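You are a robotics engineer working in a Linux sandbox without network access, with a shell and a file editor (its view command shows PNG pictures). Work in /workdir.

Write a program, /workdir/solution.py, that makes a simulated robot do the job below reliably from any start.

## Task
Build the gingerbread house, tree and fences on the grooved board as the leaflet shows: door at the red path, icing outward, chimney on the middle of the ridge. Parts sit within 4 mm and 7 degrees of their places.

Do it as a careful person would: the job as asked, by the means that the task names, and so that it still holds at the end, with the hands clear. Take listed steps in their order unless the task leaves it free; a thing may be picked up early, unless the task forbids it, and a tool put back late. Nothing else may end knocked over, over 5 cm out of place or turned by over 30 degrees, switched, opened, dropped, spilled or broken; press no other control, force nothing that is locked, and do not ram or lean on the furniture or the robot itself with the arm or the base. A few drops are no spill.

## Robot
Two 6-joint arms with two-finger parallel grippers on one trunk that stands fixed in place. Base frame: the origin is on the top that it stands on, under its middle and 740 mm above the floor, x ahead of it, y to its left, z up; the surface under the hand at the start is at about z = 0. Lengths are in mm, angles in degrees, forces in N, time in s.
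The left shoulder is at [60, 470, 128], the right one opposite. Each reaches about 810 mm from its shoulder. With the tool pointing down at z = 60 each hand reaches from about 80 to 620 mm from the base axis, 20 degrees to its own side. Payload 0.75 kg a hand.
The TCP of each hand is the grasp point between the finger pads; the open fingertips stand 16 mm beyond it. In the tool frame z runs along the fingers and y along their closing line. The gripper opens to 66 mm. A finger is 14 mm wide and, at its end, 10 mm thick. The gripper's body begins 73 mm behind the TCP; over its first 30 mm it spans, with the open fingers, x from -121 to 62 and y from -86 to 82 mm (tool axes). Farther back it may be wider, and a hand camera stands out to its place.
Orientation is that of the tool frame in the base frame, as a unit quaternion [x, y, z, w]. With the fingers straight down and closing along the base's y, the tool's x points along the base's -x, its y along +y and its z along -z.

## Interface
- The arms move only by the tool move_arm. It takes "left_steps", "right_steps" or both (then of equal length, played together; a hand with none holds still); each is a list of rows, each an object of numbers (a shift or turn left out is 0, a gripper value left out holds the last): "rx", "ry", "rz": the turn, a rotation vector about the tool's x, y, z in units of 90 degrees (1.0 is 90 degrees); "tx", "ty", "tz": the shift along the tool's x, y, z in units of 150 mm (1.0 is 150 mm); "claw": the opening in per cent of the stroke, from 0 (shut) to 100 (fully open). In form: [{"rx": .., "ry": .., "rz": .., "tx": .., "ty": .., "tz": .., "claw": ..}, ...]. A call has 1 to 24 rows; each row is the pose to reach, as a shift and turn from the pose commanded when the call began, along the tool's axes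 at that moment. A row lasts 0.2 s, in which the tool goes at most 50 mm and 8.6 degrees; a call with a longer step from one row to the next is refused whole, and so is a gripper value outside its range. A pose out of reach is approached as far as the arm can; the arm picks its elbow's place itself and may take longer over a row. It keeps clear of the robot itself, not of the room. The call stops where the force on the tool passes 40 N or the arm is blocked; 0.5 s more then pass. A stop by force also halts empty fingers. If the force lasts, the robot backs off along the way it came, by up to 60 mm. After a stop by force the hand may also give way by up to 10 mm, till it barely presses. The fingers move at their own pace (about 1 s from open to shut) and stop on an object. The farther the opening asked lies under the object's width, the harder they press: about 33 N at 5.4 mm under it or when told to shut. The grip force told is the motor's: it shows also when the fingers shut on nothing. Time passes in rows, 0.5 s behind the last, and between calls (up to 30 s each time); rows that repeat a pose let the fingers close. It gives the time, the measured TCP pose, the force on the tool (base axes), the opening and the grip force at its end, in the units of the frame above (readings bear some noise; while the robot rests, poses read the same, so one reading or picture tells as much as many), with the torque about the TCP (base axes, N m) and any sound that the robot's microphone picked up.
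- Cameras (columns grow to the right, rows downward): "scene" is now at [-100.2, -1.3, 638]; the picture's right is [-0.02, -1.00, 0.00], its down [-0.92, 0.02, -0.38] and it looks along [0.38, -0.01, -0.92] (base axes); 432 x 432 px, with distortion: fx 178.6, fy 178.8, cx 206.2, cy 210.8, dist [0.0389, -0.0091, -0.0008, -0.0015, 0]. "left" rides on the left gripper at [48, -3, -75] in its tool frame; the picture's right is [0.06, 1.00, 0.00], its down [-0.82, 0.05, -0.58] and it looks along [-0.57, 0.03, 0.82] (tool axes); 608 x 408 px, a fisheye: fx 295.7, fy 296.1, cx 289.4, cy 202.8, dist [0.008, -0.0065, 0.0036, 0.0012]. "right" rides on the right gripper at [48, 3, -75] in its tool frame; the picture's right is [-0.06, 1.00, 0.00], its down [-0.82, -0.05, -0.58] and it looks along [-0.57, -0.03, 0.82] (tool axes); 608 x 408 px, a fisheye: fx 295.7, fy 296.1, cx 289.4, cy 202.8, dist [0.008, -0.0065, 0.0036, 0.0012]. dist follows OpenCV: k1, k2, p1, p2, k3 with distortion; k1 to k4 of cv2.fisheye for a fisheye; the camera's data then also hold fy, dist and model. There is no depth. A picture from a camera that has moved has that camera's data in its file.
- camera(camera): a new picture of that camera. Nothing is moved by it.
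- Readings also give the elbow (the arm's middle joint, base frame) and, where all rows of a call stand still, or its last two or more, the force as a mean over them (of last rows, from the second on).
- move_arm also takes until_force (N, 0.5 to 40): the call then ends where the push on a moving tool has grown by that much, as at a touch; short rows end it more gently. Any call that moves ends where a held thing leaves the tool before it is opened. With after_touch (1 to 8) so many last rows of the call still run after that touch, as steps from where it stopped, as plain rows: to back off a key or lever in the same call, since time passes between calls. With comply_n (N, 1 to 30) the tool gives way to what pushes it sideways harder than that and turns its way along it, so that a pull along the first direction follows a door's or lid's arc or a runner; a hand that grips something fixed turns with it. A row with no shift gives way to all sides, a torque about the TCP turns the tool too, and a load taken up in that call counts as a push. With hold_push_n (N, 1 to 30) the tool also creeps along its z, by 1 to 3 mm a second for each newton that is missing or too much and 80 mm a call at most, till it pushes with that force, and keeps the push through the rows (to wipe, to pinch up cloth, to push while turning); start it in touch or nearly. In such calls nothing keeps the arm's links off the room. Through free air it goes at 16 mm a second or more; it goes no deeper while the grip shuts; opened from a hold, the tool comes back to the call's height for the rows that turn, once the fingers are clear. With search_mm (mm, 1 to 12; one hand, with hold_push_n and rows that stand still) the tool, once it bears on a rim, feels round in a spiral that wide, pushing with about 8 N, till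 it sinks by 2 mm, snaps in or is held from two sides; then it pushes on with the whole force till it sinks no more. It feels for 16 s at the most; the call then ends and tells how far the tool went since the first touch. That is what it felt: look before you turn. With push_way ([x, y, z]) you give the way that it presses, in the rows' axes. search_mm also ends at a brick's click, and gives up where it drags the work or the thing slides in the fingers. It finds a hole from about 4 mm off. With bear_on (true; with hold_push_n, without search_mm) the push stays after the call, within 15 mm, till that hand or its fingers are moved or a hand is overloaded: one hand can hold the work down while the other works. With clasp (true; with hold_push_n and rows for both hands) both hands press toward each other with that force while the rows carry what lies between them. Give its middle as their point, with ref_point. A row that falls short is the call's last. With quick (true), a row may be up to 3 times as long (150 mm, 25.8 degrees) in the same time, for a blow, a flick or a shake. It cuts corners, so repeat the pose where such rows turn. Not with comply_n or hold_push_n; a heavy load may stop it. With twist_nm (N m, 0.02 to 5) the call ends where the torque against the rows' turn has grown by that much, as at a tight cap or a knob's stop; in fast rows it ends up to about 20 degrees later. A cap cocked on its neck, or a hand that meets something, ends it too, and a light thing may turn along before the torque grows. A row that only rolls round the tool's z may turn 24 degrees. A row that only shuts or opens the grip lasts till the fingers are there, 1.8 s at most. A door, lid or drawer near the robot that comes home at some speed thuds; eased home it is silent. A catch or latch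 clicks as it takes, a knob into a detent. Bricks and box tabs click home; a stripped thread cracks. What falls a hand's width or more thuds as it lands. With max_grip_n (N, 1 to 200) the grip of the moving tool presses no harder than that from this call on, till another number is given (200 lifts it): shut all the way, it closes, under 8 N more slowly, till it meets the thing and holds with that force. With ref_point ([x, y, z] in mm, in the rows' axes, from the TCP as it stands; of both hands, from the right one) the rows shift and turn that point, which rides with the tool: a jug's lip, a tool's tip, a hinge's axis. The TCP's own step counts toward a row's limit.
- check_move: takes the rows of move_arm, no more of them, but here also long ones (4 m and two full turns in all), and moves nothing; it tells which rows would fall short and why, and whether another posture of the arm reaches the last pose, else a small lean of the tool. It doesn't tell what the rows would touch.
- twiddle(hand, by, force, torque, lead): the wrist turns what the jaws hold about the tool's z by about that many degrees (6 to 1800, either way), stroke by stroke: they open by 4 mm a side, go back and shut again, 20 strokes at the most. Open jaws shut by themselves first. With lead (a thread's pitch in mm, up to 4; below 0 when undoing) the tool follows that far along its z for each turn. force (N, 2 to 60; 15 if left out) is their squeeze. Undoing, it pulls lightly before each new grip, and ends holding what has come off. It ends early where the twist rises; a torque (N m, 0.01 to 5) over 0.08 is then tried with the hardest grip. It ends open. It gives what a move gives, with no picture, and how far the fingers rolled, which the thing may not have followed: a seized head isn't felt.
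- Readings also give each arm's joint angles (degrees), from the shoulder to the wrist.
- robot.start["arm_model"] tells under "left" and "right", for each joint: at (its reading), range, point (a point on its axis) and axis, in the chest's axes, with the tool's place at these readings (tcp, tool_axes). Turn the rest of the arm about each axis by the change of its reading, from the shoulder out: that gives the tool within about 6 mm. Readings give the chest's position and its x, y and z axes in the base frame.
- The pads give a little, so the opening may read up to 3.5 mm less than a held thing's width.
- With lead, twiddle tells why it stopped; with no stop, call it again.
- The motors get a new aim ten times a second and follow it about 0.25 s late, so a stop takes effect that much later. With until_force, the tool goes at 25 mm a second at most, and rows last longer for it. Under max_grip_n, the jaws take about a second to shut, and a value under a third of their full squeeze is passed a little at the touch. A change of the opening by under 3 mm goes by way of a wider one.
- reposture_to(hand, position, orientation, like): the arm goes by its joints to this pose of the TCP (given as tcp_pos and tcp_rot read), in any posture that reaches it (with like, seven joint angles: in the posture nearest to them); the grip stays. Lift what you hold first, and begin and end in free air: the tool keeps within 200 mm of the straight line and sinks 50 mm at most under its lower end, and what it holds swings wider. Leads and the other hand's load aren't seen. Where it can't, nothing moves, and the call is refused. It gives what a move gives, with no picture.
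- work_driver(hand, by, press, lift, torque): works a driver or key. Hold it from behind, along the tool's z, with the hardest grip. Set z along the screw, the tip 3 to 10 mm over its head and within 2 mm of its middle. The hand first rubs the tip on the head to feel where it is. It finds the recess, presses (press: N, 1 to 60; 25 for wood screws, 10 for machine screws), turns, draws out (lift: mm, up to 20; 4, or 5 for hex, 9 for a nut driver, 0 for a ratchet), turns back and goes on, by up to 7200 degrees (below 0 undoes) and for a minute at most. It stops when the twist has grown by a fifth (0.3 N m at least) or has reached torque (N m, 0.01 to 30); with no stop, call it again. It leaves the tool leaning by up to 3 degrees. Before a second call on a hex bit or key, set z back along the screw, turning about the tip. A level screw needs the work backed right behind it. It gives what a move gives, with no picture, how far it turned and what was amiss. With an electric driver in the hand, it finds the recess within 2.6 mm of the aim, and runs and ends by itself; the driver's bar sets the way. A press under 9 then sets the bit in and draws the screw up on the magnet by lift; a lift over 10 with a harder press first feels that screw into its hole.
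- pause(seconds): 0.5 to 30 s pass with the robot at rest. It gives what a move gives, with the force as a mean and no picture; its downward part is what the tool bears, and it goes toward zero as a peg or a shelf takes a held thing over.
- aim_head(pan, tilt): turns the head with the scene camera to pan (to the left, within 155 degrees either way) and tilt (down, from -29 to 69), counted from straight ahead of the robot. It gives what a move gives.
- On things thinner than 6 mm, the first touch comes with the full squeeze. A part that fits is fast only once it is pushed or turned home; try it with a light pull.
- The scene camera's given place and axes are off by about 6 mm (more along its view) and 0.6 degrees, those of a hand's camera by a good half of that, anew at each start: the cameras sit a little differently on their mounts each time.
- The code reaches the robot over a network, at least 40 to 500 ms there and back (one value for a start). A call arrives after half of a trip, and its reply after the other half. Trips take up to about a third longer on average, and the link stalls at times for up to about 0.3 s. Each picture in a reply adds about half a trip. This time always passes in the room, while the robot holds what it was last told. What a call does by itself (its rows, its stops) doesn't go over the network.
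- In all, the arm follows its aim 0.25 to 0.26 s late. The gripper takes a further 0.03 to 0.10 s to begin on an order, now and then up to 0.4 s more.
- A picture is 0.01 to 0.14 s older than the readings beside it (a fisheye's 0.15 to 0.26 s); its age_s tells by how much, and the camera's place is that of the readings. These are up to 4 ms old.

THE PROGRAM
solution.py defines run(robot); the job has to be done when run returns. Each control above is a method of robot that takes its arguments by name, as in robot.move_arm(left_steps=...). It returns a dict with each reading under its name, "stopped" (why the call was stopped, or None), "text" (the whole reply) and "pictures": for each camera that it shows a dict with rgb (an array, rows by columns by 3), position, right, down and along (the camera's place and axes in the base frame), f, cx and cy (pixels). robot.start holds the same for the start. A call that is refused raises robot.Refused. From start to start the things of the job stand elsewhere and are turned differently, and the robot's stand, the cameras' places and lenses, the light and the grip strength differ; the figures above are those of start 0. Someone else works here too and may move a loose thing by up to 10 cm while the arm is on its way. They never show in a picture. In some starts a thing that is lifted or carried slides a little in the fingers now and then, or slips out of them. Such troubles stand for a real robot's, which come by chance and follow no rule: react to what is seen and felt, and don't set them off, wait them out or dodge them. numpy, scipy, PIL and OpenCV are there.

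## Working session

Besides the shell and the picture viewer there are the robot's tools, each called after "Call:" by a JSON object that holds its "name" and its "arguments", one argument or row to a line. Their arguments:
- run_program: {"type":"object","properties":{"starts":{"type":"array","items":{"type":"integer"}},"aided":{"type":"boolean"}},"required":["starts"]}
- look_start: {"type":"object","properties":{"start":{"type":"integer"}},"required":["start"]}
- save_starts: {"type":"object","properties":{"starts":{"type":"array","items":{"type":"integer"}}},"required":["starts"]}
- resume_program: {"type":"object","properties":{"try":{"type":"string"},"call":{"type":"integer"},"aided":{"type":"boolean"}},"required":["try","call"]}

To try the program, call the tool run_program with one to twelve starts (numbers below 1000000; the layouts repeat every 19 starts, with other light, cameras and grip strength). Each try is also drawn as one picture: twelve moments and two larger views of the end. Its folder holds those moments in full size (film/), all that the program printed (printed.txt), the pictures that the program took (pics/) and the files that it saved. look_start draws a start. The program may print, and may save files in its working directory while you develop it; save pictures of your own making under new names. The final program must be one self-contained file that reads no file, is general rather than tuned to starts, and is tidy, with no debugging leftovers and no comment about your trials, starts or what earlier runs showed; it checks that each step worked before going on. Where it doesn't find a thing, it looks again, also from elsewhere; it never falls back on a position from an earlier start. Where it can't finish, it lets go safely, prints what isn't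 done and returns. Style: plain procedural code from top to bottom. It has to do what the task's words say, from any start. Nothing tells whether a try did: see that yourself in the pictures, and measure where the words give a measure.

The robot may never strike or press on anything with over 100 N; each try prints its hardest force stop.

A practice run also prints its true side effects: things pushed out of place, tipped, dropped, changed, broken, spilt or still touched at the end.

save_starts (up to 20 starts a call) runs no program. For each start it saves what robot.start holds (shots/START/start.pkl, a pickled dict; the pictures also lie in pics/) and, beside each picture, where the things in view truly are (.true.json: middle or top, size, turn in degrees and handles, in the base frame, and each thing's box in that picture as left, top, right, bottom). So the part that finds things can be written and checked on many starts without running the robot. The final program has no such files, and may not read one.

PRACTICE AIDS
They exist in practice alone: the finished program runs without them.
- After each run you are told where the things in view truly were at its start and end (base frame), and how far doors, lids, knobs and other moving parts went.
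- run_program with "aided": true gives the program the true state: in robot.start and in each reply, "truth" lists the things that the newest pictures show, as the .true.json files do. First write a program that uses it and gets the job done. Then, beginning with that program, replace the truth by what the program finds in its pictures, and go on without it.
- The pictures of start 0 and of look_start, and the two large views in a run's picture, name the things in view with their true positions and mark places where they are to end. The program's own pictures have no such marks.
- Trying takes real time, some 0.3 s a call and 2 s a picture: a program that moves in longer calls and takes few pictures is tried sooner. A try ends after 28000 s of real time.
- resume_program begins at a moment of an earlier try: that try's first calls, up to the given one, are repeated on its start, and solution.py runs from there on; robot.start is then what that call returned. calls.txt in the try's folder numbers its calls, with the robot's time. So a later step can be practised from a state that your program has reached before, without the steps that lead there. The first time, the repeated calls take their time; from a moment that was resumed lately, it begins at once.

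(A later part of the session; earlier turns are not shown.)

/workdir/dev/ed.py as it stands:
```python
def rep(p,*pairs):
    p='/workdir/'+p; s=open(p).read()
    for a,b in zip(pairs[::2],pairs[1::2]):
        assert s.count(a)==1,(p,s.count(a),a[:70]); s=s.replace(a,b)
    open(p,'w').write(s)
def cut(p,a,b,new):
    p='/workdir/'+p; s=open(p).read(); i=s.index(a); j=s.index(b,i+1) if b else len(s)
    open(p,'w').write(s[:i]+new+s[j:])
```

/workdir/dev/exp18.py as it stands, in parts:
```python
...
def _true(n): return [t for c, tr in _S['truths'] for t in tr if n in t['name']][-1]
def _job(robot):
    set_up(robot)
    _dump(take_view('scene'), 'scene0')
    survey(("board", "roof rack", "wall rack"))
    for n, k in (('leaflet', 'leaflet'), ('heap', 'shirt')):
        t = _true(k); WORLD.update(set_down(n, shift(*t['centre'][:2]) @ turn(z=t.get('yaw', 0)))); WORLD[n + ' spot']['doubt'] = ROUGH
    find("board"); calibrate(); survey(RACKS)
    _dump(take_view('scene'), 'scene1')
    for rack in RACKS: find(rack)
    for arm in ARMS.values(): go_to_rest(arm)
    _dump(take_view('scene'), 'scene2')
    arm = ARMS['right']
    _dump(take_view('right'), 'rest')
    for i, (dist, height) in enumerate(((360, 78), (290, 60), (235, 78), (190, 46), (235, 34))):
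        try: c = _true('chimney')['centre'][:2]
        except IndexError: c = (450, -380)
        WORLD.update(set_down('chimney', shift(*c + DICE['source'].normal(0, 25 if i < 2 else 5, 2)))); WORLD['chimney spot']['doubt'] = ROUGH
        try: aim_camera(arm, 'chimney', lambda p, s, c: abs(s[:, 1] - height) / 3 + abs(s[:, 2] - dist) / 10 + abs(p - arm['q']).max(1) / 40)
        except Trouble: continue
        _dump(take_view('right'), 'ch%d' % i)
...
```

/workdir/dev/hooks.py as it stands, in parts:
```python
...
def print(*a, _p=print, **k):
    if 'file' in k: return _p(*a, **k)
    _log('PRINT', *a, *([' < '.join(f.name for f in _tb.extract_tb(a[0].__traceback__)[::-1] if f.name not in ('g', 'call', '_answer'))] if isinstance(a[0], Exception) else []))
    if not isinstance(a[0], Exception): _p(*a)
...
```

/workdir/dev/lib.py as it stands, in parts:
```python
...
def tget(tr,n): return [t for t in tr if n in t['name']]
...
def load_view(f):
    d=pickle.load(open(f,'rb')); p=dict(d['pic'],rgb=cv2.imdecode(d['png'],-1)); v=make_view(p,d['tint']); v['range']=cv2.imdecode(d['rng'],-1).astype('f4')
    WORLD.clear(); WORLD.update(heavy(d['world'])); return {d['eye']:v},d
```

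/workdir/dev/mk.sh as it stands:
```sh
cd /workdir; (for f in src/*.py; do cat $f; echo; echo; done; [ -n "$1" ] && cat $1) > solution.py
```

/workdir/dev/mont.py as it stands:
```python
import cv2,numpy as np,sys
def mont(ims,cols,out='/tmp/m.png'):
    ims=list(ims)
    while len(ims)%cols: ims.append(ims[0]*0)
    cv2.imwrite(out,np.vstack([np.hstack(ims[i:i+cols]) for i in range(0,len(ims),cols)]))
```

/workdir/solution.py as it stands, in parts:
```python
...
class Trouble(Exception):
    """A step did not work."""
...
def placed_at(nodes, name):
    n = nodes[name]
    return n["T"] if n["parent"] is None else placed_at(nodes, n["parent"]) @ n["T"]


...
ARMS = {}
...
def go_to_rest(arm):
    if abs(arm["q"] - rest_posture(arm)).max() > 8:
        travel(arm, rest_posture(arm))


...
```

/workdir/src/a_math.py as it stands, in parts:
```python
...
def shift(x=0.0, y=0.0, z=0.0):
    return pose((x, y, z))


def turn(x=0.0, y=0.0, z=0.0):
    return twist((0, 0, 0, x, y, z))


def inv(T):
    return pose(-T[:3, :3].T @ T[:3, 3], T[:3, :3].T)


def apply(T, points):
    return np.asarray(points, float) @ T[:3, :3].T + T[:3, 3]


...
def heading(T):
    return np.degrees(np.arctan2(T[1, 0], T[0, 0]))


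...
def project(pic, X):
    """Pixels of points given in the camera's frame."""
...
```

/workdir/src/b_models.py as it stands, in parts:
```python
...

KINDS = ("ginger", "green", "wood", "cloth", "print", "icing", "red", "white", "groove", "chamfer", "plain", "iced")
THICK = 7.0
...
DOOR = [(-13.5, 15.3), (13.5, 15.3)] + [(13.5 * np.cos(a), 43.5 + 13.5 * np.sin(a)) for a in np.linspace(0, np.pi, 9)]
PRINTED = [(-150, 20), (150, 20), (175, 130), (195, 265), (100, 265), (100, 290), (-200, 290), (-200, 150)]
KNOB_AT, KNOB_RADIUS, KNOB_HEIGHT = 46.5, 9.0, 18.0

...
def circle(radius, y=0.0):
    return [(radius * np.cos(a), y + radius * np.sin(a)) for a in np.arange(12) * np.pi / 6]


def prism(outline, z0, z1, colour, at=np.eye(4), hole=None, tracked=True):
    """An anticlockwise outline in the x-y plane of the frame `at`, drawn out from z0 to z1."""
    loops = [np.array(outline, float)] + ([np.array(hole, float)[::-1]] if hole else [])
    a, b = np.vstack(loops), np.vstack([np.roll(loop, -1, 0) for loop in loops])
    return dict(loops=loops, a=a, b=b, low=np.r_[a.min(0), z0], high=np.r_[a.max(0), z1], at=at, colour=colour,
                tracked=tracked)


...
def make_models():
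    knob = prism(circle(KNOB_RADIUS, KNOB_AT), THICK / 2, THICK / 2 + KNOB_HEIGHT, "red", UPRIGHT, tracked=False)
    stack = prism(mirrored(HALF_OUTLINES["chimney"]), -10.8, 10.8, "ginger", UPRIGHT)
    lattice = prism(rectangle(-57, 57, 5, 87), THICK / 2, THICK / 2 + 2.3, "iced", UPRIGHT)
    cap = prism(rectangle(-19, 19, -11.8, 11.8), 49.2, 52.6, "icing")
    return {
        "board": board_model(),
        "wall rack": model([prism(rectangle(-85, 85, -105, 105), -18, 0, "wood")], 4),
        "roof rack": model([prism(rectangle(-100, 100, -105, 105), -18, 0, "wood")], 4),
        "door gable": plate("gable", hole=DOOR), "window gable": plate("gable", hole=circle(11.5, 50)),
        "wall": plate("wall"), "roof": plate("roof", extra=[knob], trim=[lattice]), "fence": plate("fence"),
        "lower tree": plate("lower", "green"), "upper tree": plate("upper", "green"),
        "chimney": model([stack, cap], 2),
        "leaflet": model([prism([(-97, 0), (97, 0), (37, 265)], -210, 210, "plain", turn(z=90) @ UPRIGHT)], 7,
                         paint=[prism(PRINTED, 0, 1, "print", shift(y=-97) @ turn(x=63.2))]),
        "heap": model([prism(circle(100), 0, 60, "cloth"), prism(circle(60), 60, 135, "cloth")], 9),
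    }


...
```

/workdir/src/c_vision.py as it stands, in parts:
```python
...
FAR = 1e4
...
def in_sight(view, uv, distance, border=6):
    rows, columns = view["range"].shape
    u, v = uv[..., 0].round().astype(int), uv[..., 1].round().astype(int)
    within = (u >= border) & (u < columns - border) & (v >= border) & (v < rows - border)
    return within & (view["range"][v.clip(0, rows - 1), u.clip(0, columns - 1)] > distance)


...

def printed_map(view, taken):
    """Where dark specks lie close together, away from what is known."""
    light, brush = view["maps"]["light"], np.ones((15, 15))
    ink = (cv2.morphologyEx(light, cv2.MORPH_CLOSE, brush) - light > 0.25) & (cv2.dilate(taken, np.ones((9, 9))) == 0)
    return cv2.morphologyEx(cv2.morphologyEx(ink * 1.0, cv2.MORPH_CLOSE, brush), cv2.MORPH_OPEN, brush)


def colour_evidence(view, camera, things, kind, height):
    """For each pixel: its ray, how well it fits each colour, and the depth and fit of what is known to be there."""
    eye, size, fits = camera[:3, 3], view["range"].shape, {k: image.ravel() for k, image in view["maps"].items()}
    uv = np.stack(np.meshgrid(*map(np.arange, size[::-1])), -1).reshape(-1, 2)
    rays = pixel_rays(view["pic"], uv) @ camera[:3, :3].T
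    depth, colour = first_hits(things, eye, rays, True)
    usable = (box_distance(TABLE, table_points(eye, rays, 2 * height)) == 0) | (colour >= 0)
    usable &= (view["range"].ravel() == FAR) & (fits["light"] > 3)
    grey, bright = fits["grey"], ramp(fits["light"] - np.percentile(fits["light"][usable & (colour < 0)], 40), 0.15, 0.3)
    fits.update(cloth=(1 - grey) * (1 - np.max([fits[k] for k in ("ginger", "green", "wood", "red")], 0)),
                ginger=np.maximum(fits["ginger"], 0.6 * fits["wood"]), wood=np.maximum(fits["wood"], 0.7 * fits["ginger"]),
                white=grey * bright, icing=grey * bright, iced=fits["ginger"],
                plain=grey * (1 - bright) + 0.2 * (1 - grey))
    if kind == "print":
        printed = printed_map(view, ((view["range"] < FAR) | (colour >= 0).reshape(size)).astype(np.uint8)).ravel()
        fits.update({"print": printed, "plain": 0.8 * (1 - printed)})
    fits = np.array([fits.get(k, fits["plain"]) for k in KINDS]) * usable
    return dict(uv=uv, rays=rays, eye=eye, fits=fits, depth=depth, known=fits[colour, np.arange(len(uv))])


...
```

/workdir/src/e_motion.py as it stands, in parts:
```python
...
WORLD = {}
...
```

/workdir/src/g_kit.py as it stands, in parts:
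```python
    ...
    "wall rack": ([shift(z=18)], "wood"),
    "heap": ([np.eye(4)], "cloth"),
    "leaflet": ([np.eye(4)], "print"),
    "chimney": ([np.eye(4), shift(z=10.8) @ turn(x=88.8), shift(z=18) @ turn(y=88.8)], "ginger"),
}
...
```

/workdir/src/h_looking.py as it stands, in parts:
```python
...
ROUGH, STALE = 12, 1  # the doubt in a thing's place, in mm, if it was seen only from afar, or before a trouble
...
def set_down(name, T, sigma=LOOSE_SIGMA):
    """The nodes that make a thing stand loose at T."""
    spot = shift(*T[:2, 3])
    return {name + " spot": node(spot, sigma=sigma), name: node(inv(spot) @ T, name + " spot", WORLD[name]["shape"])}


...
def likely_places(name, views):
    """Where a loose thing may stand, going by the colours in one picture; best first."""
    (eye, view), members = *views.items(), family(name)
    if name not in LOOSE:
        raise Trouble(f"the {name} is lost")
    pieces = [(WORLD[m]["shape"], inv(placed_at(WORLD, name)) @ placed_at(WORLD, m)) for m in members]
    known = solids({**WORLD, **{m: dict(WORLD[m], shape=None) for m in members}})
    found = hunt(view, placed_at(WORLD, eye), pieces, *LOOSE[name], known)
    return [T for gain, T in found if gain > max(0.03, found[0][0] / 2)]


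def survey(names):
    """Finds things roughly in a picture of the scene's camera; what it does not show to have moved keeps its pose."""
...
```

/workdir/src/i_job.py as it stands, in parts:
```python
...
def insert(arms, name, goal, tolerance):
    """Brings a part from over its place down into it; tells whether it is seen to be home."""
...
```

View /tmp/m.png

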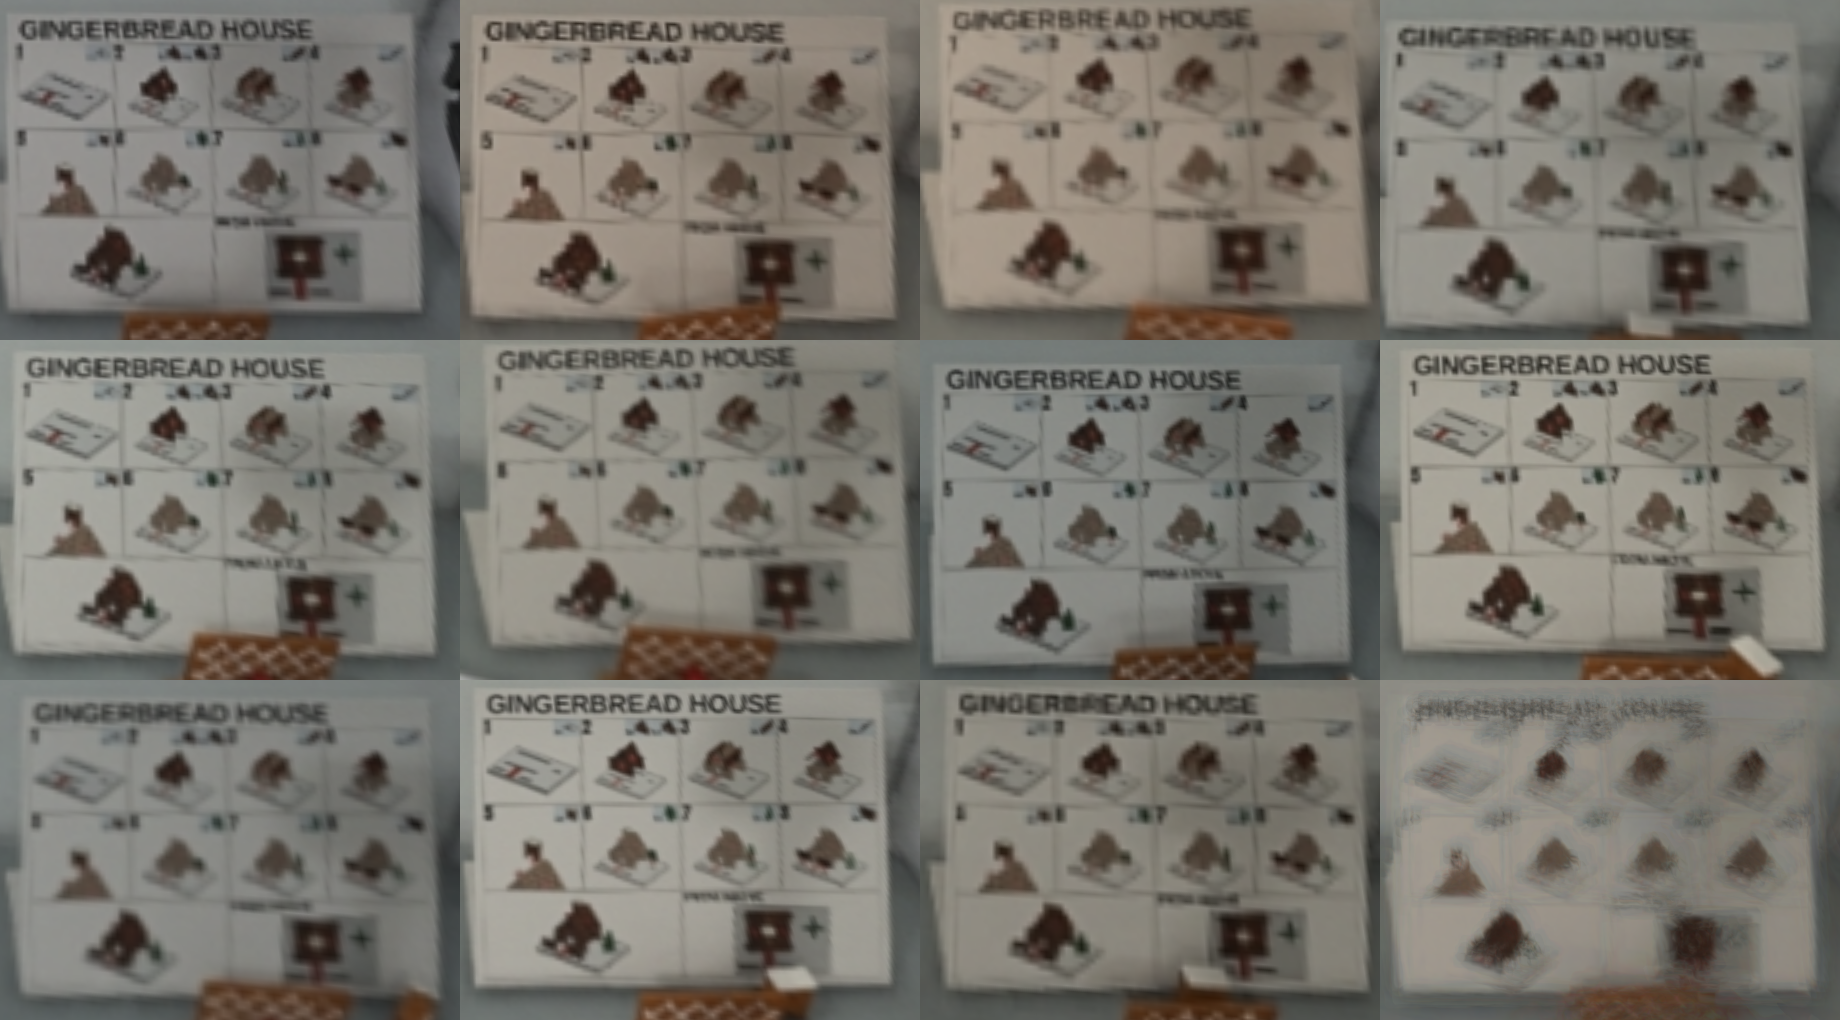

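```bash
cd /workdir; python3 - <<'E'
exec(open('dev/ed.py').read())
rep('src/b_models.py',
'''PRINTED = [(-150, 20), (150, 20), (175, 130), (195, 265), (100, 265), (100, 290), (-200, 290), (-200, 150)]
''','''PAGE = shift(y=-97) @ turn(x=63.2)  # the leaflet's printed side, and the middles of the dark pictures on it
PICTURES = np.array([(-60, 235), (38, 235), (138, 233), (-152, 120), (-58, 143), (38, 143), (132, 140), (-107, 62), (83, 60)])
''',
'''paint=[prism(PRINTED, 0, 1, "print", shift(y=-97) @ turn(x=63.2))]),''',
'''paint=[prism(circle(42), 0, 4, "iced", PAGE @ shift(*spot)) for spot in PICTURES]),''',
'''"cloth", "print", "icing"''','''"cloth", "icing"''')
cut('src/c_vision.py','def printed_map','def colour_evidence','''def hunt_leaflet(view, camera):
    """The pose at which the leaflet's pictures lie on dark spots with blank paper beside them, and how well they do."""
    light = cv2.GaussianBlur(view["maps"]["light"], (0, 0), 1.5)
    points = apply(PAGE, np.insert(PICTURES[:, None] + [(0, 0), (-52, 8), (52, 8)], 2, 0, 2))

    def best_of(*ranges):
        tries = np.array(list(itertools.product(*ranges)))
        X = np.einsum("nij,pkj->npki", Rotation.from_euler("z", tries[:, 2:], degrees=True).as_matrix(), points)
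        uv = project(view["pic"], apply(inv(camera), X + (tries * (1, 1, 0))[:, None, None]))
        shade = map_coordinates(light, [uv[..., 1], uv[..., 0]], order=0)
        contrast = shade[..., 1:].min(2) - shade[..., 0]
        scores = np.where(in_sight(view, uv, FAR / 2).all(2), np.minimum(contrast, 0.15 + 0.1 * contrast), 0).mean(1)
        return tries[scores.argmax()], scores.max()

    rough = best_of(range(300, 760, 12), range(-600, 600, 12), range(-135, -40, 6))[0]
    (x, y, angle), score = best_of(*(middle + np.arange(-5, 6) * step for middle, step in zip(rough, (2, 2, 1))))
    return shift(x, y) @ turn(z=angle), score


''')
rep('src/c_vision.py','''    if kind == "print":
        printed = printed_map(view, ((view["range"] < FAR) | (colour >= 0).reshape(size)).astype(np.uint8)).ravel()
        fits.update({"print": printed, "plain": 0.8 * (1 - printed)})
''','')
E
cat > /tmp/t1.py <<'E'
exec(open('/workdir/dev/lib.py').read())
for f in sorted(glob.glob('runs/018*/view_scene0.pkl')):
    vs,d=load_view(f); v=vs['scene eye']; t=tget(d['truth'],'leaflet')[0]
    t0=time.time(); T,s=hunt_leaflet(v,WORLD['scene eye']['T']); print(f[5:16],T[:2,3]-t['centre'][:2],round(heading(T)-t['yaw']),round(s,3),round(time.time()-t0,1),end=' | ')
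    v['maps']['light'][:180,230:]=4.5
    print(round(hunt_leaflet(v,WORLD['scene eye']['T'])[1],3))
E
python3 /tmp/t1.py
```

```text
018_start76 [4. 7.] 2 0.228 1.5 | 0.091
018_start77 [-5.  0.] 0 0.228 0.5 | 0.125
018_start80 [ 17. -17.] 2 0.222 0.9 | 0.1
018_start81 [-13.  11.] 1 0.226 0.5 | 0.14
018_start83 [ 7. -8.] 1 0.23 0.9 | 0.107
018_start84 [ 20. -18.] 0 0.226 0.5 | 0.07
018_start86 [-12.   2.] 3 0.235 1.0 | 0.074
018_start87 [  8. -14.] 2 0.232 0.5 | 0.085
018_start89 [-1. -7.] 1 0.224 1.1 | 0.077
018_start91 [13. -9.] 1 0.23 0.5 | 0.077
018_start92 [ 11. -19.] -1 0.226 0.9 | 0.106
018_start93 [-7. -7.] 0 0.229 0.5 | 0.075
```

```bash
cd /workdir; python3 - <<'E'
exec(open('dev/ed.py').read())
rep('src/h_looking.py','''        raise Trouble(f"the {name} is lost")
''','''        raise Trouble(f"the {name} is lost")
    if name == "leaflet":
        return [T for T, score in [hunt_leaflet(view, placed_at(WORLD, eye))] if score > 0.17]
''')
rep('src/g_kit.py','''    "heap": ([np.eye(4)], "cloth"),
    "leaflet": ([np.eye(4)], "print"),
''','''    "leaflet": ([np.eye(4)], "plain"),
    "heap": ([np.eye(4)], "cloth"),
''')
rep('dev/exp18.py','''    survey(("board", "roof rack", "wall rack"))
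    for n, k in (('leaflet', 'leaflet'), ('heap', 'shirt')):
        t = _true(k); WORLD.update(set_down(n, shift(*t['centre'][:2]) @ turn(z=t.get('yaw', 0)))); WORLD[n + ' spot']['doubt'] = ROUGH
''','''    survey(("board", "roof rack", "wall rack", "leaflet", "heap"))
''','''    for arm in ARMS.values(): go_to_rest(arm)
''','''    survey(("leaflet", "heap"))
''')
E
sh dev/mk.sh dev/hooks.py; cat dev/exp18.py >> solution.py; python3 -c "exec(open('solution.py').read())"
```

```text
(no output)
```

Call:
{"name": "run_program", "arguments": {
  "starts": [77],
  "aided": true
}}

```text
start 77: the program ran to its end; ended at 228 s after 69 calls; force stops 0; side effects: none; picture: runs/019_start77/film.png
truly, at the start (base frame, mm): grooved white board middle [282.0, -43.0, 10.0], turned -170.0 degrees; gingerbread gable with the door middle [334.0, 230.0, 76.0], turned -94.0 degrees; gingerbread gable with the window middle [390.0, 226.0, 76.0], turned -94.0 degrees; gingerbread side wall middle [223.0, 238.0, 34.0], turned -94.0 degrees; gingerbread roof panel middle [344.0, -299.0, 53.0], turned -84.0 degrees; gingerbread fence middle [241.0, -289.0, 31.0], turned -84.0 degrees; gingerbread side wall middle [279.0, 234.0, 34.0], turned -94.0 degrees; gingerbread roof panel middle [406.0, -293.0, 53.0], turned -84.0 degrees; gingerbread fence middle [252.0, -388.0, 31.0], turned -84.0 degrees; lower half of the tree middle [291.0, -283.0, 41.0], turned -84.0 degrees; upper half of the tree middle [302.0, -383.0, 53.0], turned -84.0 degrees; gingerbread chimney middle [405.0, -470.0, 19.0], turned 60.0 degrees; wall rack middle [306.0, 232.0, 9.0], turned -94.0 degrees; green staff t-shirt middle [557.0, 93.0, 44.0]; roof rack middle [330.0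, -329.0, 9.0], turned -84.0 degrees; gingerbread house leaflet middle [591.0, -312.0, 133.0], turned -92.0 degrees
truly, at the end (base frame, mm): grooved white board middle [282.0, -43.0, 10.0], turned -170.0 degrees; gingerbread gable with the door middle [334.0, 230.0, 76.0], turned -94.0 degrees; gingerbread gable with the window middle [390.0, 226.0, 76.0], turned -94.0 degrees; gingerbread side wall middle [223.0, 238.0, 34.0], turned -94.0 degrees; gingerbread roof panel middle [344.0, -299.0, 53.0], turned -84.0 degrees; gingerbread fence middle [241.0, -289.0, 31.0], turned -84.0 degrees; gingerbread side wall middle [279.0, 234.0, 34.0], turned -94.0 degrees; gingerbread roof panel middle [406.0, -293.0, 53.0], turned -84.0 degrees; gingerbread fence middle [252.0, -388.0, 31.0], turned -84.0 degrees; lower half of the tree middle [291.0, -283.0, 41.0], turned -84.0 degrees; upper half of the tree middle [302.0, -383.0, 53.0], turned -84.0 degrees; gingerbread chimney middle [405.0, -470.0, 19.0], turned 60.0 degrees; roof rack middle [330.0, -329.0, 9.0], turned -84.0 degrees; gingerbread house leaflet middle [591.0, -312.0, 133.0], turned -92.0 degrees; wall rack middle [306.0, 232.0, 9.0], turned -94.0 degrees
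```

```bash
cd /workdir; ls runs/019_start77 | grep view; tail -12 runs/019_start77/log.txt | cut -c1-200
```

```text
view_ch0.pkl
view_ch1.pkl
view_ch2.pkl
view_ch3.pkl
view_ch4.pkl
view_rest.pkl
view_scene0.pkl
view_scene1.pkl
view_scene2.pkl
[51 t191 c73]   fit#14 OK x1 r rora 107/122 firo 62/64 sero 67/73 lotr 25/28 uptr 30/30 fife 26/26 sefe 36/46 | roof rack spot[-4.9 -2.2 -3.  -0.3  0.1 -0.7]
[51 t191 c73] find wall rack
[51 t191 c73] look_closely wall rack
[52 t198 c74]   viewpoints left eye -> [(1.04, 1.4), (0.98, 2.2), (1.21, 1.1)]
[54 t201 c76]   fit#15 OK x1 l wara 125/140 doga 64/71 wiga 82/115 fiwa 65/69 sewa 87/97 | wall rack spot[-0.7  2.5 -1.6 -0.   0.1  1.1]
[56 t206 c83]   survey  -> leaflet [ 590. -322.] -92 heap [555.  98.] 30
[58 t206 c83]   viewpoints right eye -> [(1.65, 0.7), (1.64, 0.8), (1.64, 0.9)]
[60 t216 c84]   viewpoints right eye -> [(1.41, 0.5), (1.42, 0.6), (1.43, 0.8)]
[62 t219 c85]   viewpoints right eye -> [(1.23, 0.7), (1.23, 0.7), (1.24, 0.7)]
[64 t222 c85]   viewpoints right eye -> [(0.72, 1.0), (0.71, 1.2), (0.76, 1.1)]
[66 t226 c86]   viewpoints right eye -> [(0.96, 4.2), (0.95, 4.4), (1.02, 4.5)]
[68 t228 c87] END [ 0.4  0.6  0.2 -0.5 -0.1 -4.4] [-0.2  1.  -0.2 -1.3  0.9  6.2]
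```

Call:
{"name": "run_program", "arguments": {
  "starts": [76,42,81,45,86,89,92,55],
  "aided": true
}}

```text
start 76: the program ran to its end; ended at 266 s after 71 calls; force stops 0; side effects: none; picture: runs/020_start76/film.png
truly, at the start (base frame, mm): grooved white board middle [268.0, -4.0, 10.0], turned -92.0 degrees; gingerbread gable with the door middle [286.0, 284.0, 76.0], turned -82.0 degrees; gingerbread gable with the window middle [342.0, 292.0, 76.0], turned -82.0 degrees; gingerbread side wall middle [175.0, 268.0, 34.0], turned -82.0 degrees; gingerbread roof panel middle [299.0, -256.0, 53.0], turned -90.0 degrees; gingerbread fence middle [198.0, -234.0, 31.0], turned -90.0 degrees; gingerbread side wall middle [231.0, 276.0, 34.0], turned -82.0 degrees; gingerbread roof panel middle [361.0, -257.0, 53.0], turned -90.0 degrees; gingerbread fence middle [197.0, -333.0, 31.0], turned -90.0 degrees; lower half of the tree middle [248.0, -234.0, 41.0], turned -90.0 degrees; upper half of the tree middle [247.0, -334.0, 53.0], turned -90.0 degrees; gingerbread chimney middle [356.0, -421.0, 12.0], turned -152.0 degrees; roof rack middle [282.0, -284.0, 9.0], turned -90.0 degrees; wall rack middle [258.0, 280.0, 9.0], turned -82.0 degrees; green staff t-shirt middle [507.0, 143.0, 44.0]; gingerbread house leaflet middle [548.0, -319.0, 133.0], turned -91.0 degrees
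truly, at the end (base frame, mm): grooved white board middle [268.0, -4.0, 10.0], turned -92.0 degrees; gingerbread gable with the door middle [286.0, 284.0, 76.0], turned -82.0 degrees; gingerbread gable with the window middle [342.0, 292.0, 76.0], turned -82.0 degrees; gingerbread side wall middle [175.0, 268.0, 34.0], turned -82.0 degrees; gingerbread roof panel middle [299.0, -256.0, 53.0], turned -90.0 degrees; gingerbread fence middle [198.0, -234.0, 31.0], turned -90.0 degrees; gingerbread side wall middle [231.0, 276.0, 34.0], turned -82.0 degrees; gingerbread roof panel middle [361.0, -257.0, 53.0], turned -90.0 degrees; gingerbread fence middle [197.0, -333.0, 31.0], turned -90.0 degrees; lower half of the tree middle [248.0, -234.0, 41.0], turned -90.0 degrees; upper half of the tree middle [247.0, -334.0, 53.0], turned -90.0 degrees; gingerbread chimney middle [356.0, -421.0, 12.0], turned -152.0 degrees; roof rack middle [282.0, -284.0, 9.0], turned -90.0 degrees; gingerbread house leaflet middle [548.0, -319.0, 133.0], turned -91.0 degrees; wall rack middle [258.0, 280.0, 9.0], turned -82.0 degrees; green staff t-shirt middle [507.0, 143.0, 44.0]

start 42: the program ran to its end; ended at 274 s after 72 calls; force stops 0; side effects: none; picture: runs/020_start42/film.png
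truly, at the start (base frame, mm): grooved white board middle [242.0, 6.0, 10.0], turned -98.0 degrees; gingerbread gable with the door middle [288.0, 278.0, 76.0], turned -90.0 degrees; gingerbread gable with the window middle [344.0, 278.0, 76.0], turned -90.0 degrees; gingerbread side wall middle [176.0, 278.0, 34.0], turned -90.0 degrees; gingerbread roof panel middle [291.0, -298.0, 53.0], turned -94.0 degrees; gingerbread fence middle [192.0, -269.0, 31.0], turned -94.0 degrees; gingerbread side wall middle [232.0, 278.0, 34.0], turned -90.0 degrees; gingerbread roof panel middle [353.0, -302.0, 53.0], turned -94.0 degrees; gingerbread fence middle [185.0, -369.0, 31.0], turned -94.0 degrees; lower half of the tree middle [242.0, -273.0, 41.0], turned -94.0 degrees; upper half of the tree middle [235.0, -372.0, 53.0], turned -94.0 degrees; gingerbread chimney middle [342.0, -460.0, 19.0], turned -59.0 degrees; wall rack middle [260.0, 278.0, 9.0], turned -90.0 degrees; green staff t-shirt middle [507.0, 143.0, 44.0]; gingerbread house leaflet middle [539.0, -292.0, 133.0], turned -85.0 degrees; roof rack middle [272.0, -325.0, 9.0], turned -94.0 degrees
truly, at the end (base frame, mm): grooved white board middle [242.0, 6.0, 10.0], turned -98.0 degrees; gingerbread gable with the door middle [288.0, 278.0, 76.0], turned -90.0 degrees; gingerbread gable with the window middle [344.0, 278.0, 76.0], turned -90.0 degrees; gingerbread side wall middle [176.0, 278.0, 34.0], turned -90.0 degrees; gingerbread roof panel middle [291.0, -298.0, 53.0], turned -94.0 degrees; gingerbread fence middle [192.0, -269.0, 31.0], turned -94.0 degrees; gingerbread side wall middle [232.0, 278.0, 34.0], turned -90.0 degrees; gingerbread roof panel middle [353.0, -302.0, 53.0], turned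 -94.0 degrees; gingerbread fence middle [185.0, -369.0, 31.0], turned -94.0 degrees; lower half of the tree middle [242.0, -273.0, 41.0], turned -94.0 degrees; upper half of the tree middle [235.0, -372.0, 53.0], turned -94.0 degrees; gingerbread chimney middle [342.0, -460.0, 19.0], turned -59.0 degrees; roof rack middle [272.0, -325.0, 9.0], turned -94.0 degrees; gingerbread house leaflet middle [539.0, -292.0, 133.0], turned -85.0 degrees; wall rack middle [260.0, 278.0, 9.0], turned -90.0 degrees; green staff t-shirt middle [507.0, 143.0, 44.0]

start 81: the program ran to its end; ended at 270 s after 69 calls; force stops 0; side effects: none; picture: runs/020_start81/film.png
truly, at the start (base frame, mm): grooved white board middle [296.0, -49.0, 10.0], turned -94.0 degrees; gingerbread gable with the door middle [343.0, 227.0, 76.0], turned -82.0 degrees; gingerbread gable with the window middle [398.0, 235.0, 76.0], turned -82.0 degrees; gingerbread side wall middle [232.0, 211.0, 34.0], turned -82.0 degrees; gingerbread roof panel middle [338.0, -331.0, 53.0], turned -90.0 degrees; gingerbread fence middle [237.0, -309.0, 31.0], turned -90.0 degrees; gingerbread side wall middle [287.0, 219.0, 34.0], turned -82.0 degrees; gingerbread roof panel middle [400.0, -332.0, 53.0], turned -90.0 degrees; gingerbread fence middle [237.0, -409.0, 31.0], turned -90.0 degrees; lower half of the tree middle [287.0, -309.0, 41.0], turned -90.0 degrees; upper half of the tree middle [287.0, -409.0, 53.0], turned -90.0 degrees; gingerbread chimney middle [465.0, -349.0, 27.0], turned 74.0 degrees; wall rack middle [315.0, 223.0, 9.0], turned -82.0 degrees; roof rack middle [321.0, -359.0, 9.0], turned -90.0 degrees; green staff t-shirt middle [557.0, 93.0, 44.0]; gingerbread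 house leaflet middle [605.0, -325.0, 133.0], turned -90.0 degrees
truly, at the end (base frame, mm): grooved white board middle [296.0, -49.0, 10.0], turned -94.0 degrees; gingerbread gable with the door middle [343.0, 227.0, 76.0], turned -82.0 degrees; gingerbread gable with the window middle [398.0, 235.0, 76.0], turned -82.0 degrees; gingerbread side wall middle [232.0, 211.0, 34.0], turned -82.0 degrees; gingerbread roof panel middle [338.0, -331.0, 53.0], turned -90.0 degrees; gingerbread fence middle [237.0, -309.0, 31.0], turned -90.0 degrees; gingerbread side wall middle [287.0, 219.0, 34.0], turned -82.0 degrees; gingerbread roof panel middle [400.0, -332.0, 53.0], turned -90.0 degrees; gingerbread fence middle [237.0, -409.0, 31.0], turned -90.0 degrees; lower half of the tree middle [287.0, -309.0, 41.0], turned -90.0 degrees; upper half of the tree middle [287.0, -409.0, 53.0], turned -90.0 degrees; gingerbread chimney middle [465.0, -349.0, 27.0], turned 74.0 degrees; gingerbread house leaflet middle [605.0, -325.0, 133.0], turned -90.0 degrees; roof rack middle [321.0, -359.0, 9.0], turned -90.0 degrees; wall rack middle [315.0, 223.0, 9.0], turned -82.0 degrees; green staff t-shirt middle [557.0, 93.0, 44.0]

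start 45: the program ran to its end; ended at 271 s after 75 calls; force stops 0; side effects: none; picture: runs/020_start45/film.png
truly, at the start (base frame, mm): grooved white board middle [277.0, -52.0, 10.0], turned 91.0 degrees; gingerbread gable with the door middle [330.0, 265.0, 76.0], turned -79.0 degrees; gingerbread gable with the window middle [385.0, 276.0, 76.0], turned -79.0 degrees; gingerbread side wall middle [220.0, 243.0, 34.0], turned -79.0 degrees; gingerbread roof panel middle [349.0, -300.0, 53.0], turned -89.0 degrees; gingerbread fence middle [248.0, -279.0, 31.0], turned -89.0 degrees; gingerbread side wall middle [275.0, 254.0, 34.0], turned -79.0 degrees; gingerbread roof panel middle [411.0, -299.0, 53.0], turned -89.0 degrees; gingerbread fence middle [249.0, -379.0, 31.0], turned -89.0 degrees; lower half of the tree middle [298.0, -278.0, 41.0], turned -89.0 degrees; upper half of the tree middle [299.0, -378.0, 53.0], turned -89.0 degrees; gingerbread chimney middle [388.0, -463.0, 27.0], turned -21.0 degrees; wall rack middle [303.0, 259.0, 9.0], turned -79.0 degrees; green staff t-shirt middle [557.0, 93.0, 44.0]; roof rack middle [333.0, -328.0, 9.0], turned -89.0 degrees; gingerbread house leaflet middle [581.0, -294.0, 133.0], turned -86.0 degrees
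truly, at the end (base frame, mm): grooved white board middle [277.0, -52.0, 10.0], turned 91.0 degrees; gingerbread gable with the door middle [330.0, 265.0, 76.0], turned -79.0 degrees; gingerbread gable with the window middle [385.0, 276.0, 76.0], turned -79.0 degrees; gingerbread side wall middle [220.0, 243.0, 34.0], turned -79.0 degrees; gingerbread roof panel middle [349.0, -300.0, 53.0], turned -89.0 degrees; gingerbread fence middle [248.0, -279.0, 31.0], turned -89.0 degrees; gingerbread side wall middle [275.0, 254.0, 34.0], turned -79.0 degrees; gingerbread roof panel middle [411.0, -299.0, 53.0], turned -89.0 degrees; gingerbread fence middle [249.0, -379.0, 31.0], turned -89.0 degrees; lower half of the tree middle [298.0, -278.0, 41.0], turned -89.0 degrees; upper half of the tree middle [299.0, -378.0, 53.0], turned -89.0 degrees; gingerbread chimney middle [388.0, -463.0, 27.0], turned -21.0 degrees; roof rack middle [333.0, -328.0, 9.0], turned -89.0 degrees; gingerbread house leaflet middle [581.0, -294.0, 133.0], turned -86.0 degrees; wall rack middle [303.0, 259.0, 9.0], turned -79.0 degrees

start 86: the program ran to its end; ended at 268 s after 71 calls; force stops 0; side effects: none; picture: runs/020_start86/film.png
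truly, at the start (base frame, mm): grooved white board middle [235.0, -15.0, 10.0], turned 17.0 degrees; gingerbread gable with the door middle [285.0, 293.0, 76.0], turned -71.0 degrees; gingerbread gable with the window middle [338.0, 311.0, 76.0], turned -71.0 degrees; gingerbread side wall middle [179.0, 257.0, 34.0], turned -71.0 degrees; gingerbread roof panel middle [296.0, -267.0, 53.0], turned -91.0 degrees; gingerbread fence middle [196.0, -243.0, 31.0], turned -91.0 degrees; gingerbread side wall middle [232.0, 275.0, 34.0], turned -71.0 degrees; gingerbread roof panel middle [358.0, -268.0, 53.0], turned -91.0 degrees; gingerbread fence middle [194.0, -343.0, 31.0], turned -91.0 degrees; lower half of the tree middle [246.0, -244.0, 41.0], turned -91.0 degrees; upper half of the tree middle [244.0, -344.0, 53.0], turned -91.0 degrees; gingerbread chimney middle [363.0, -438.0, 12.0], turned 24.0 degrees; wall rack middle [258.0, 284.0, 9.0], turned -71.0 degrees; green staff t-shirt middle [507.0, 143.0, 44.0]; roof rack middle [279.0, -295.0, 9.0], turned -91.0 degrees; gingerbread house leaflet middle [528.0, -270.0, 133.0], turned -94.0 degrees
truly, at the end (base frame, mm): grooved white board middle [235.0, -15.0, 10.0], turned 17.0 degrees; gingerbread gable with the door middle [285.0, 293.0, 76.0], turned -71.0 degrees; gingerbread gable with the window middle [338.0, 311.0, 76.0], turned -71.0 degrees; gingerbread side wall middle [179.0, 257.0, 34.0], turned -71.0 degrees; gingerbread roof panel middle [296.0, -267.0, 53.0], turned -91.0 degrees; gingerbread fence middle [196.0, -243.0, 31.0], turned -91.0 degrees; gingerbread side wall middle [232.0, 275.0, 34.0], turned -71.0 degrees; gingerbread roof panel middle [358.0, -268.0, 53.0], turned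 -91.0 degrees; gingerbread fence middle [194.0, -343.0, 31.0], turned -91.0 degrees; lower half of the tree middle [246.0, -244.0, 41.0], turned -91.0 degrees; upper half of the tree middle [244.0, -344.0, 53.0], turned -91.0 degrees; gingerbread chimney middle [363.0, -438.0, 12.0], turned 24.0 degrees; roof rack middle [279.0, -295.0, 9.0], turned -91.0 degrees; gingerbread house leaflet middle [528.0, -270.0, 133.0], turned -94.0 degrees; wall rack middle [258.0, 284.0, 9.0], turned -71.0 degrees; green staff t-shirt middle [507.0, 143.0, 44.0]

start 89: the program ran to its end; ended at 272 s after 71 calls; force stops 0; side effects: none; picture: runs/020_start89/film.png
truly, at the start (base frame, mm): grooved white board middle [253.0, -26.0, 10.0], turned -18.0 degrees; gingerbread gable with the door middle [345.0, 251.0, 76.0], turned -80.0 degrees; gingerbread gable with the window middle [400.0, 261.0, 76.0], turned -80.0 degrees; gingerbread side wall middle [234.0, 230.0, 34.0], turned -80.0 degrees; gingerbread roof panel middle [343.0, -278.0, 53.0], turned -93.0 degrees; gingerbread fence middle [244.0, -251.0, 31.0], turned -93.0 degrees; gingerbread side wall middle [290.0, 241.0, 34.0], turned -80.0 degrees; gingerbread roof panel middle [405.0, -282.0, 53.0], turned -93.0 degrees; gingerbread fence middle [238.0, -350.0, 31.0], turned -93.0 degrees; lower half of the tree middle [294.0, -254.0, 41.0], turned -93.0 degrees; upper half of the tree middle [288.0, -353.0, 53.0], turned -93.0 degrees; gingerbread chimney middle [458.0, -438.0, 19.0], turned 138.0 degrees; wall rack middle [317.0, 246.0, 9.0], turned -80.0 degrees; green staff t-shirt middle [557.0, 143.0, 44.0]; roof rack middle [325.0, -305.0, 9.0], turned -93.0 degrees; gingerbread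 house leaflet middle [585.0, -275.0, 133.0], turned -87.0 degrees
truly, at the end (base frame, mm): grooved white board middle [253.0, -26.0, 10.0], turned -18.0 degrees; gingerbread gable with the door middle [345.0, 251.0, 76.0], turned -80.0 degrees; gingerbread gable with the window middle [400.0, 261.0, 76.0], turned -80.0 degrees; gingerbread side wall middle [234.0, 230.0, 34.0], turned -80.0 degrees; gingerbread roof panel middle [343.0, -278.0, 53.0], turned -93.0 degrees; gingerbread fence middle [244.0, -251.0, 31.0], turned -93.0 degrees; gingerbread side wall middle [290.0, 241.0, 34.0], turned -80.0 degrees; gingerbread roof panel middle [405.0, -282.0, 53.0], turned -93.0 degrees; gingerbread fence middle [238.0, -350.0, 31.0], turned -93.0 degrees; lower half of the tree middle [294.0, -254.0, 41.0], turned -93.0 degrees; upper half of the tree middle [288.0, -353.0, 53.0], turned -93.0 degrees; gingerbread chimney middle [458.0, -438.0, 19.0], turned 138.0 degrees; roof rack middle [325.0, -305.0, 9.0], turned -93.0 degrees; gingerbread house leaflet middle [585.0, -275.0, 133.0], turned -87.0 degrees; wall rack middle [317.0, 246.0, 9.0], turned -80.0 degrees

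start 92: the program ran to its end; ended at 270 s after 66 calls; force stops 0; side effects: none; picture: runs/020_start92/film.png
truly, at the start (base frame, mm): grooved white board middle [297.0, -57.0, 10.0], turned -64.0 degrees; gingerbread gable with the door middle [337.0, 220.0, 76.0], turned -92.0 degrees; gingerbread gable with the window middle [393.0, 218.0, 76.0], turned -92.0 degrees; gingerbread side wall middle [225.0, 225.0, 34.0], turned -92.0 degrees; gingerbread roof panel middle [337.0, -312.0, 53.0], turned -90.0 degrees; gingerbread fence middle [236.0, -290.0, 31.0], turned -90.0 degrees; gingerbread side wall middle [281.0, 222.0, 34.0], turned -92.0 degrees; gingerbread roof panel middle [399.0, -312.0, 53.0], turned -90.0 degrees; gingerbread fence middle [236.0, -390.0, 31.0], turned -90.0 degrees; lower half of the tree middle [286.0, -290.0, 41.0], turned -90.0 degrees; upper half of the tree middle [286.0, -390.0, 53.0], turned -90.0 degrees; gingerbread chimney middle [483.0, -355.0, 27.0], turned -95.0 degrees; wall rack middle [309.0, 221.0, 9.0], turned -92.0 degrees; roof rack middle [320.0, -340.0, 9.0], turned -90.0 degrees; green staff t-shirt middle [557.0, 93.0, 44.0]; gingerbread house leaflet middle [605.0, -325.0, 133.0], turned -90.0 degrees
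truly, at the end (base frame, mm): grooved white board middle [297.0, -57.0, 10.0], turned -64.0 degrees; gingerbread gable with the door middle [337.0, 220.0, 76.0], turned -92.0 degrees; gingerbread gable with the window middle [393.0, 218.0, 76.0], turned -92.0 degrees; gingerbread side wall middle [225.0, 225.0, 34.0], turned -92.0 degrees; gingerbread roof panel middle [337.0, -312.0, 53.0], turned -90.0 degrees; gingerbread fence middle [236.0, -290.0, 31.0], turned -90.0 degrees; gingerbread side wall middle [281.0, 222.0, 34.0], turned -92.0 degrees; gingerbread roof panel middle [399.0, -312.0, 53.0], turned -90.0 degrees; gingerbread fence middle [236.0, -390.0, 31.0], turned -90.0 degrees; lower half of the tree middle [286.0, -290.0, 41.0], turned -90.0 degrees; upper half of the tree middle [286.0, -390.0, 53.0], turned -90.0 degrees; gingerbread chimney middle [483.0, -355.0, 27.0], turned -95.0 degrees; roof rack middle [320.0, -340.0, 9.0], turned -90.0 degrees; gingerbread house leaflet middle [605.0, -325.0, 133.0], turned -90.0 degrees; wall rack middle [309.0, 221.0, 9.0], turned -92.0 degrees

start 55: the program ran to its end; ended at 306 s after 71 calls; force stops 0; side effects: none; picture: runs/020_start55/film.png
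truly, at the start (base frame, mm): grooved white board middle [207.0, -13.0, 10.0], turned -79.0 degrees; gingerbread gable with the door middle [240.0, 263.0, 76.0], turned -98.0 degrees; gingerbread gable with the window middle [295.0, 256.0, 76.0], turned -98.0 degrees; gingerbread side wall middle [129.0, 279.0, 34.0], turned -98.0 degrees; gingerbread roof panel middle [237.0, -262.0, 53.0], turned -90.0 degrees; gingerbread fence middle [136.0, -240.0, 31.0], turned -90.0 degrees; gingerbread side wall middle [184.0, 271.0, 34.0], turned -98.0 degrees; gingerbread roof panel middle [299.0, -262.0, 53.0], turned -90.0 degrees; gingerbread fence middle [136.0, -340.0, 31.0], turned -90.0 degrees; lower half of the tree middle [186.0, -240.0, 41.0], turned -90.0 degrees; upper half of the tree middle [186.0, -340.0, 53.0], turned -90.0 degrees; gingerbread chimney middle [363.0, -395.0, 27.0], turned -168.0 degrees; green staff t-shirt middle [457.0, 143.0, 44.0]; wall rack middle [212.0, 267.0, 9.0], turned -98.0 degrees; gingerbread house leaflet middle [505.0, -275.0, 133.0], turned -90.0 degrees; roof rack middle [220.0, -290.0, 9.0], turned -90.0 degrees
truly, at the end (base frame, mm): grooved white board middle [207.0, -13.0, 10.0], turned -79.0 degrees; gingerbread gable with the door middle [240.0, 263.0, 76.0], turned -98.0 degrees; gingerbread gable with the window middle [295.0, 256.0, 76.0], turned -98.0 degrees; gingerbread side wall middle [129.0, 279.0, 34.0], turned -98.0 degrees; gingerbread roof panel middle [237.0, -262.0, 53.0], turned -90.0 degrees; gingerbread fence middle [136.0, -240.0, 31.0], turned -90.0 degrees; gingerbread side wall middle [184.0, 271.0, 34.0], turned -98.0 degrees; gingerbread roof panel middle [299.0, -262.0, 53.0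], turned -90.0 degrees; gingerbread fence middle [136.0, -340.0, 31.0], turned -90.0 degrees; lower half of the tree middle [186.0, -240.0, 41.0], turned -90.0 degrees; upper half of the tree middle [186.0, -340.0, 53.0], turned -90.0 degrees; gingerbread chimney middle [363.0, -395.0, 27.0], turned -168.0 degrees; roof rack middle [220.0, -290.0, 9.0], turned -90.0 degrees; gingerbread house leaflet middle [505.0, -275.0, 133.0], turned -90.0 degrees; wall rack middle [212.0, 267.0, 9.0], turned -98.0 degrees; green staff t-shirt middle [457.0, 143.0, 44.0]
```

```bash
cd /workdir; grep -h -E 'FAIL|CRASH|TROUBLE' runs/020*/log.txt | cut -c1-150; rm -f /tmp/m.png; python3 - <<'E'
exec(open('/workdir/dev/lib.py').read())
ims=[]
for r in sorted(glob.glob('runs/019*')+glob.glob('runs/020*')):
    row=[]
    for tag in ('scene2','ch0','ch1','ch2','ch3','ch4'):
        try: vs,d=load_view(f'{r}/view_{tag}.pkl')
        except Exception: row.append(np.zeros((200,400,3),'u1')); continue
        (k,v),=vs.items(); c=tget(d['truth'],'chimney')[0]['centre']
        u=project(v['pic'],apply(inv(placed_at(WORLD,k)),c)).astype(int); w=25 if tag=='scene2' else 50 if tag<'ch3' else 70
        a=[]
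        for im in (v['rgb'][:,:,::-1], 255*np.dstack([v['maps']['grey']*.5,v['maps']['wood'],v['maps']['ginger']])):
            im=cv2.copyMakeBorder(im.astype('u1'),200,200,200,200,0)[u[1]+200-w:u[1]+200+w,u[0]+200-w:u[0]+200+w]
            a.append(cv2.resize(im,(150,150),interpolation=cv2.INTER_CUBIC))
        row.append(np.hstack(a))
        if tag=='scene2': print(r,placed_at(WORLD,'leaflet')[:2,3]-tget(d['truth'],'leaflet')[0]['centre'][:2])
    ims+=[cv2.resize(x,(300,150)) for x in row]
mont(ims,6)
E
```

```text
[53 t217 c98]   fit#14 FAIL x6 r rora 6/120 firo 4/85 sero 0/43 lotr 0/28 uptr 1/30 fife 5/28 sefe 0/25 | roof rack spot[-1.2  2.9 -3.4 -0.4  0.5  1.1
[53 t217 c98] TROUBLE in look_closely roof rack : the pictures don't show the roof rack where it should be
runs/019_start77 [ -1. -10.]
runs/020_start42 [ 5. -2.]
runs/020_start45 [-1. -6.]
runs/020_start55 [  5. -15.]
runs/020_start76 [ 0. -9.]
runs/020_start81 [-7. -9.]
runs/020_start86 [-2. -6.]
runs/020_start89 [-1. -5.]
runs/020_start92 [-7. -3.]
```

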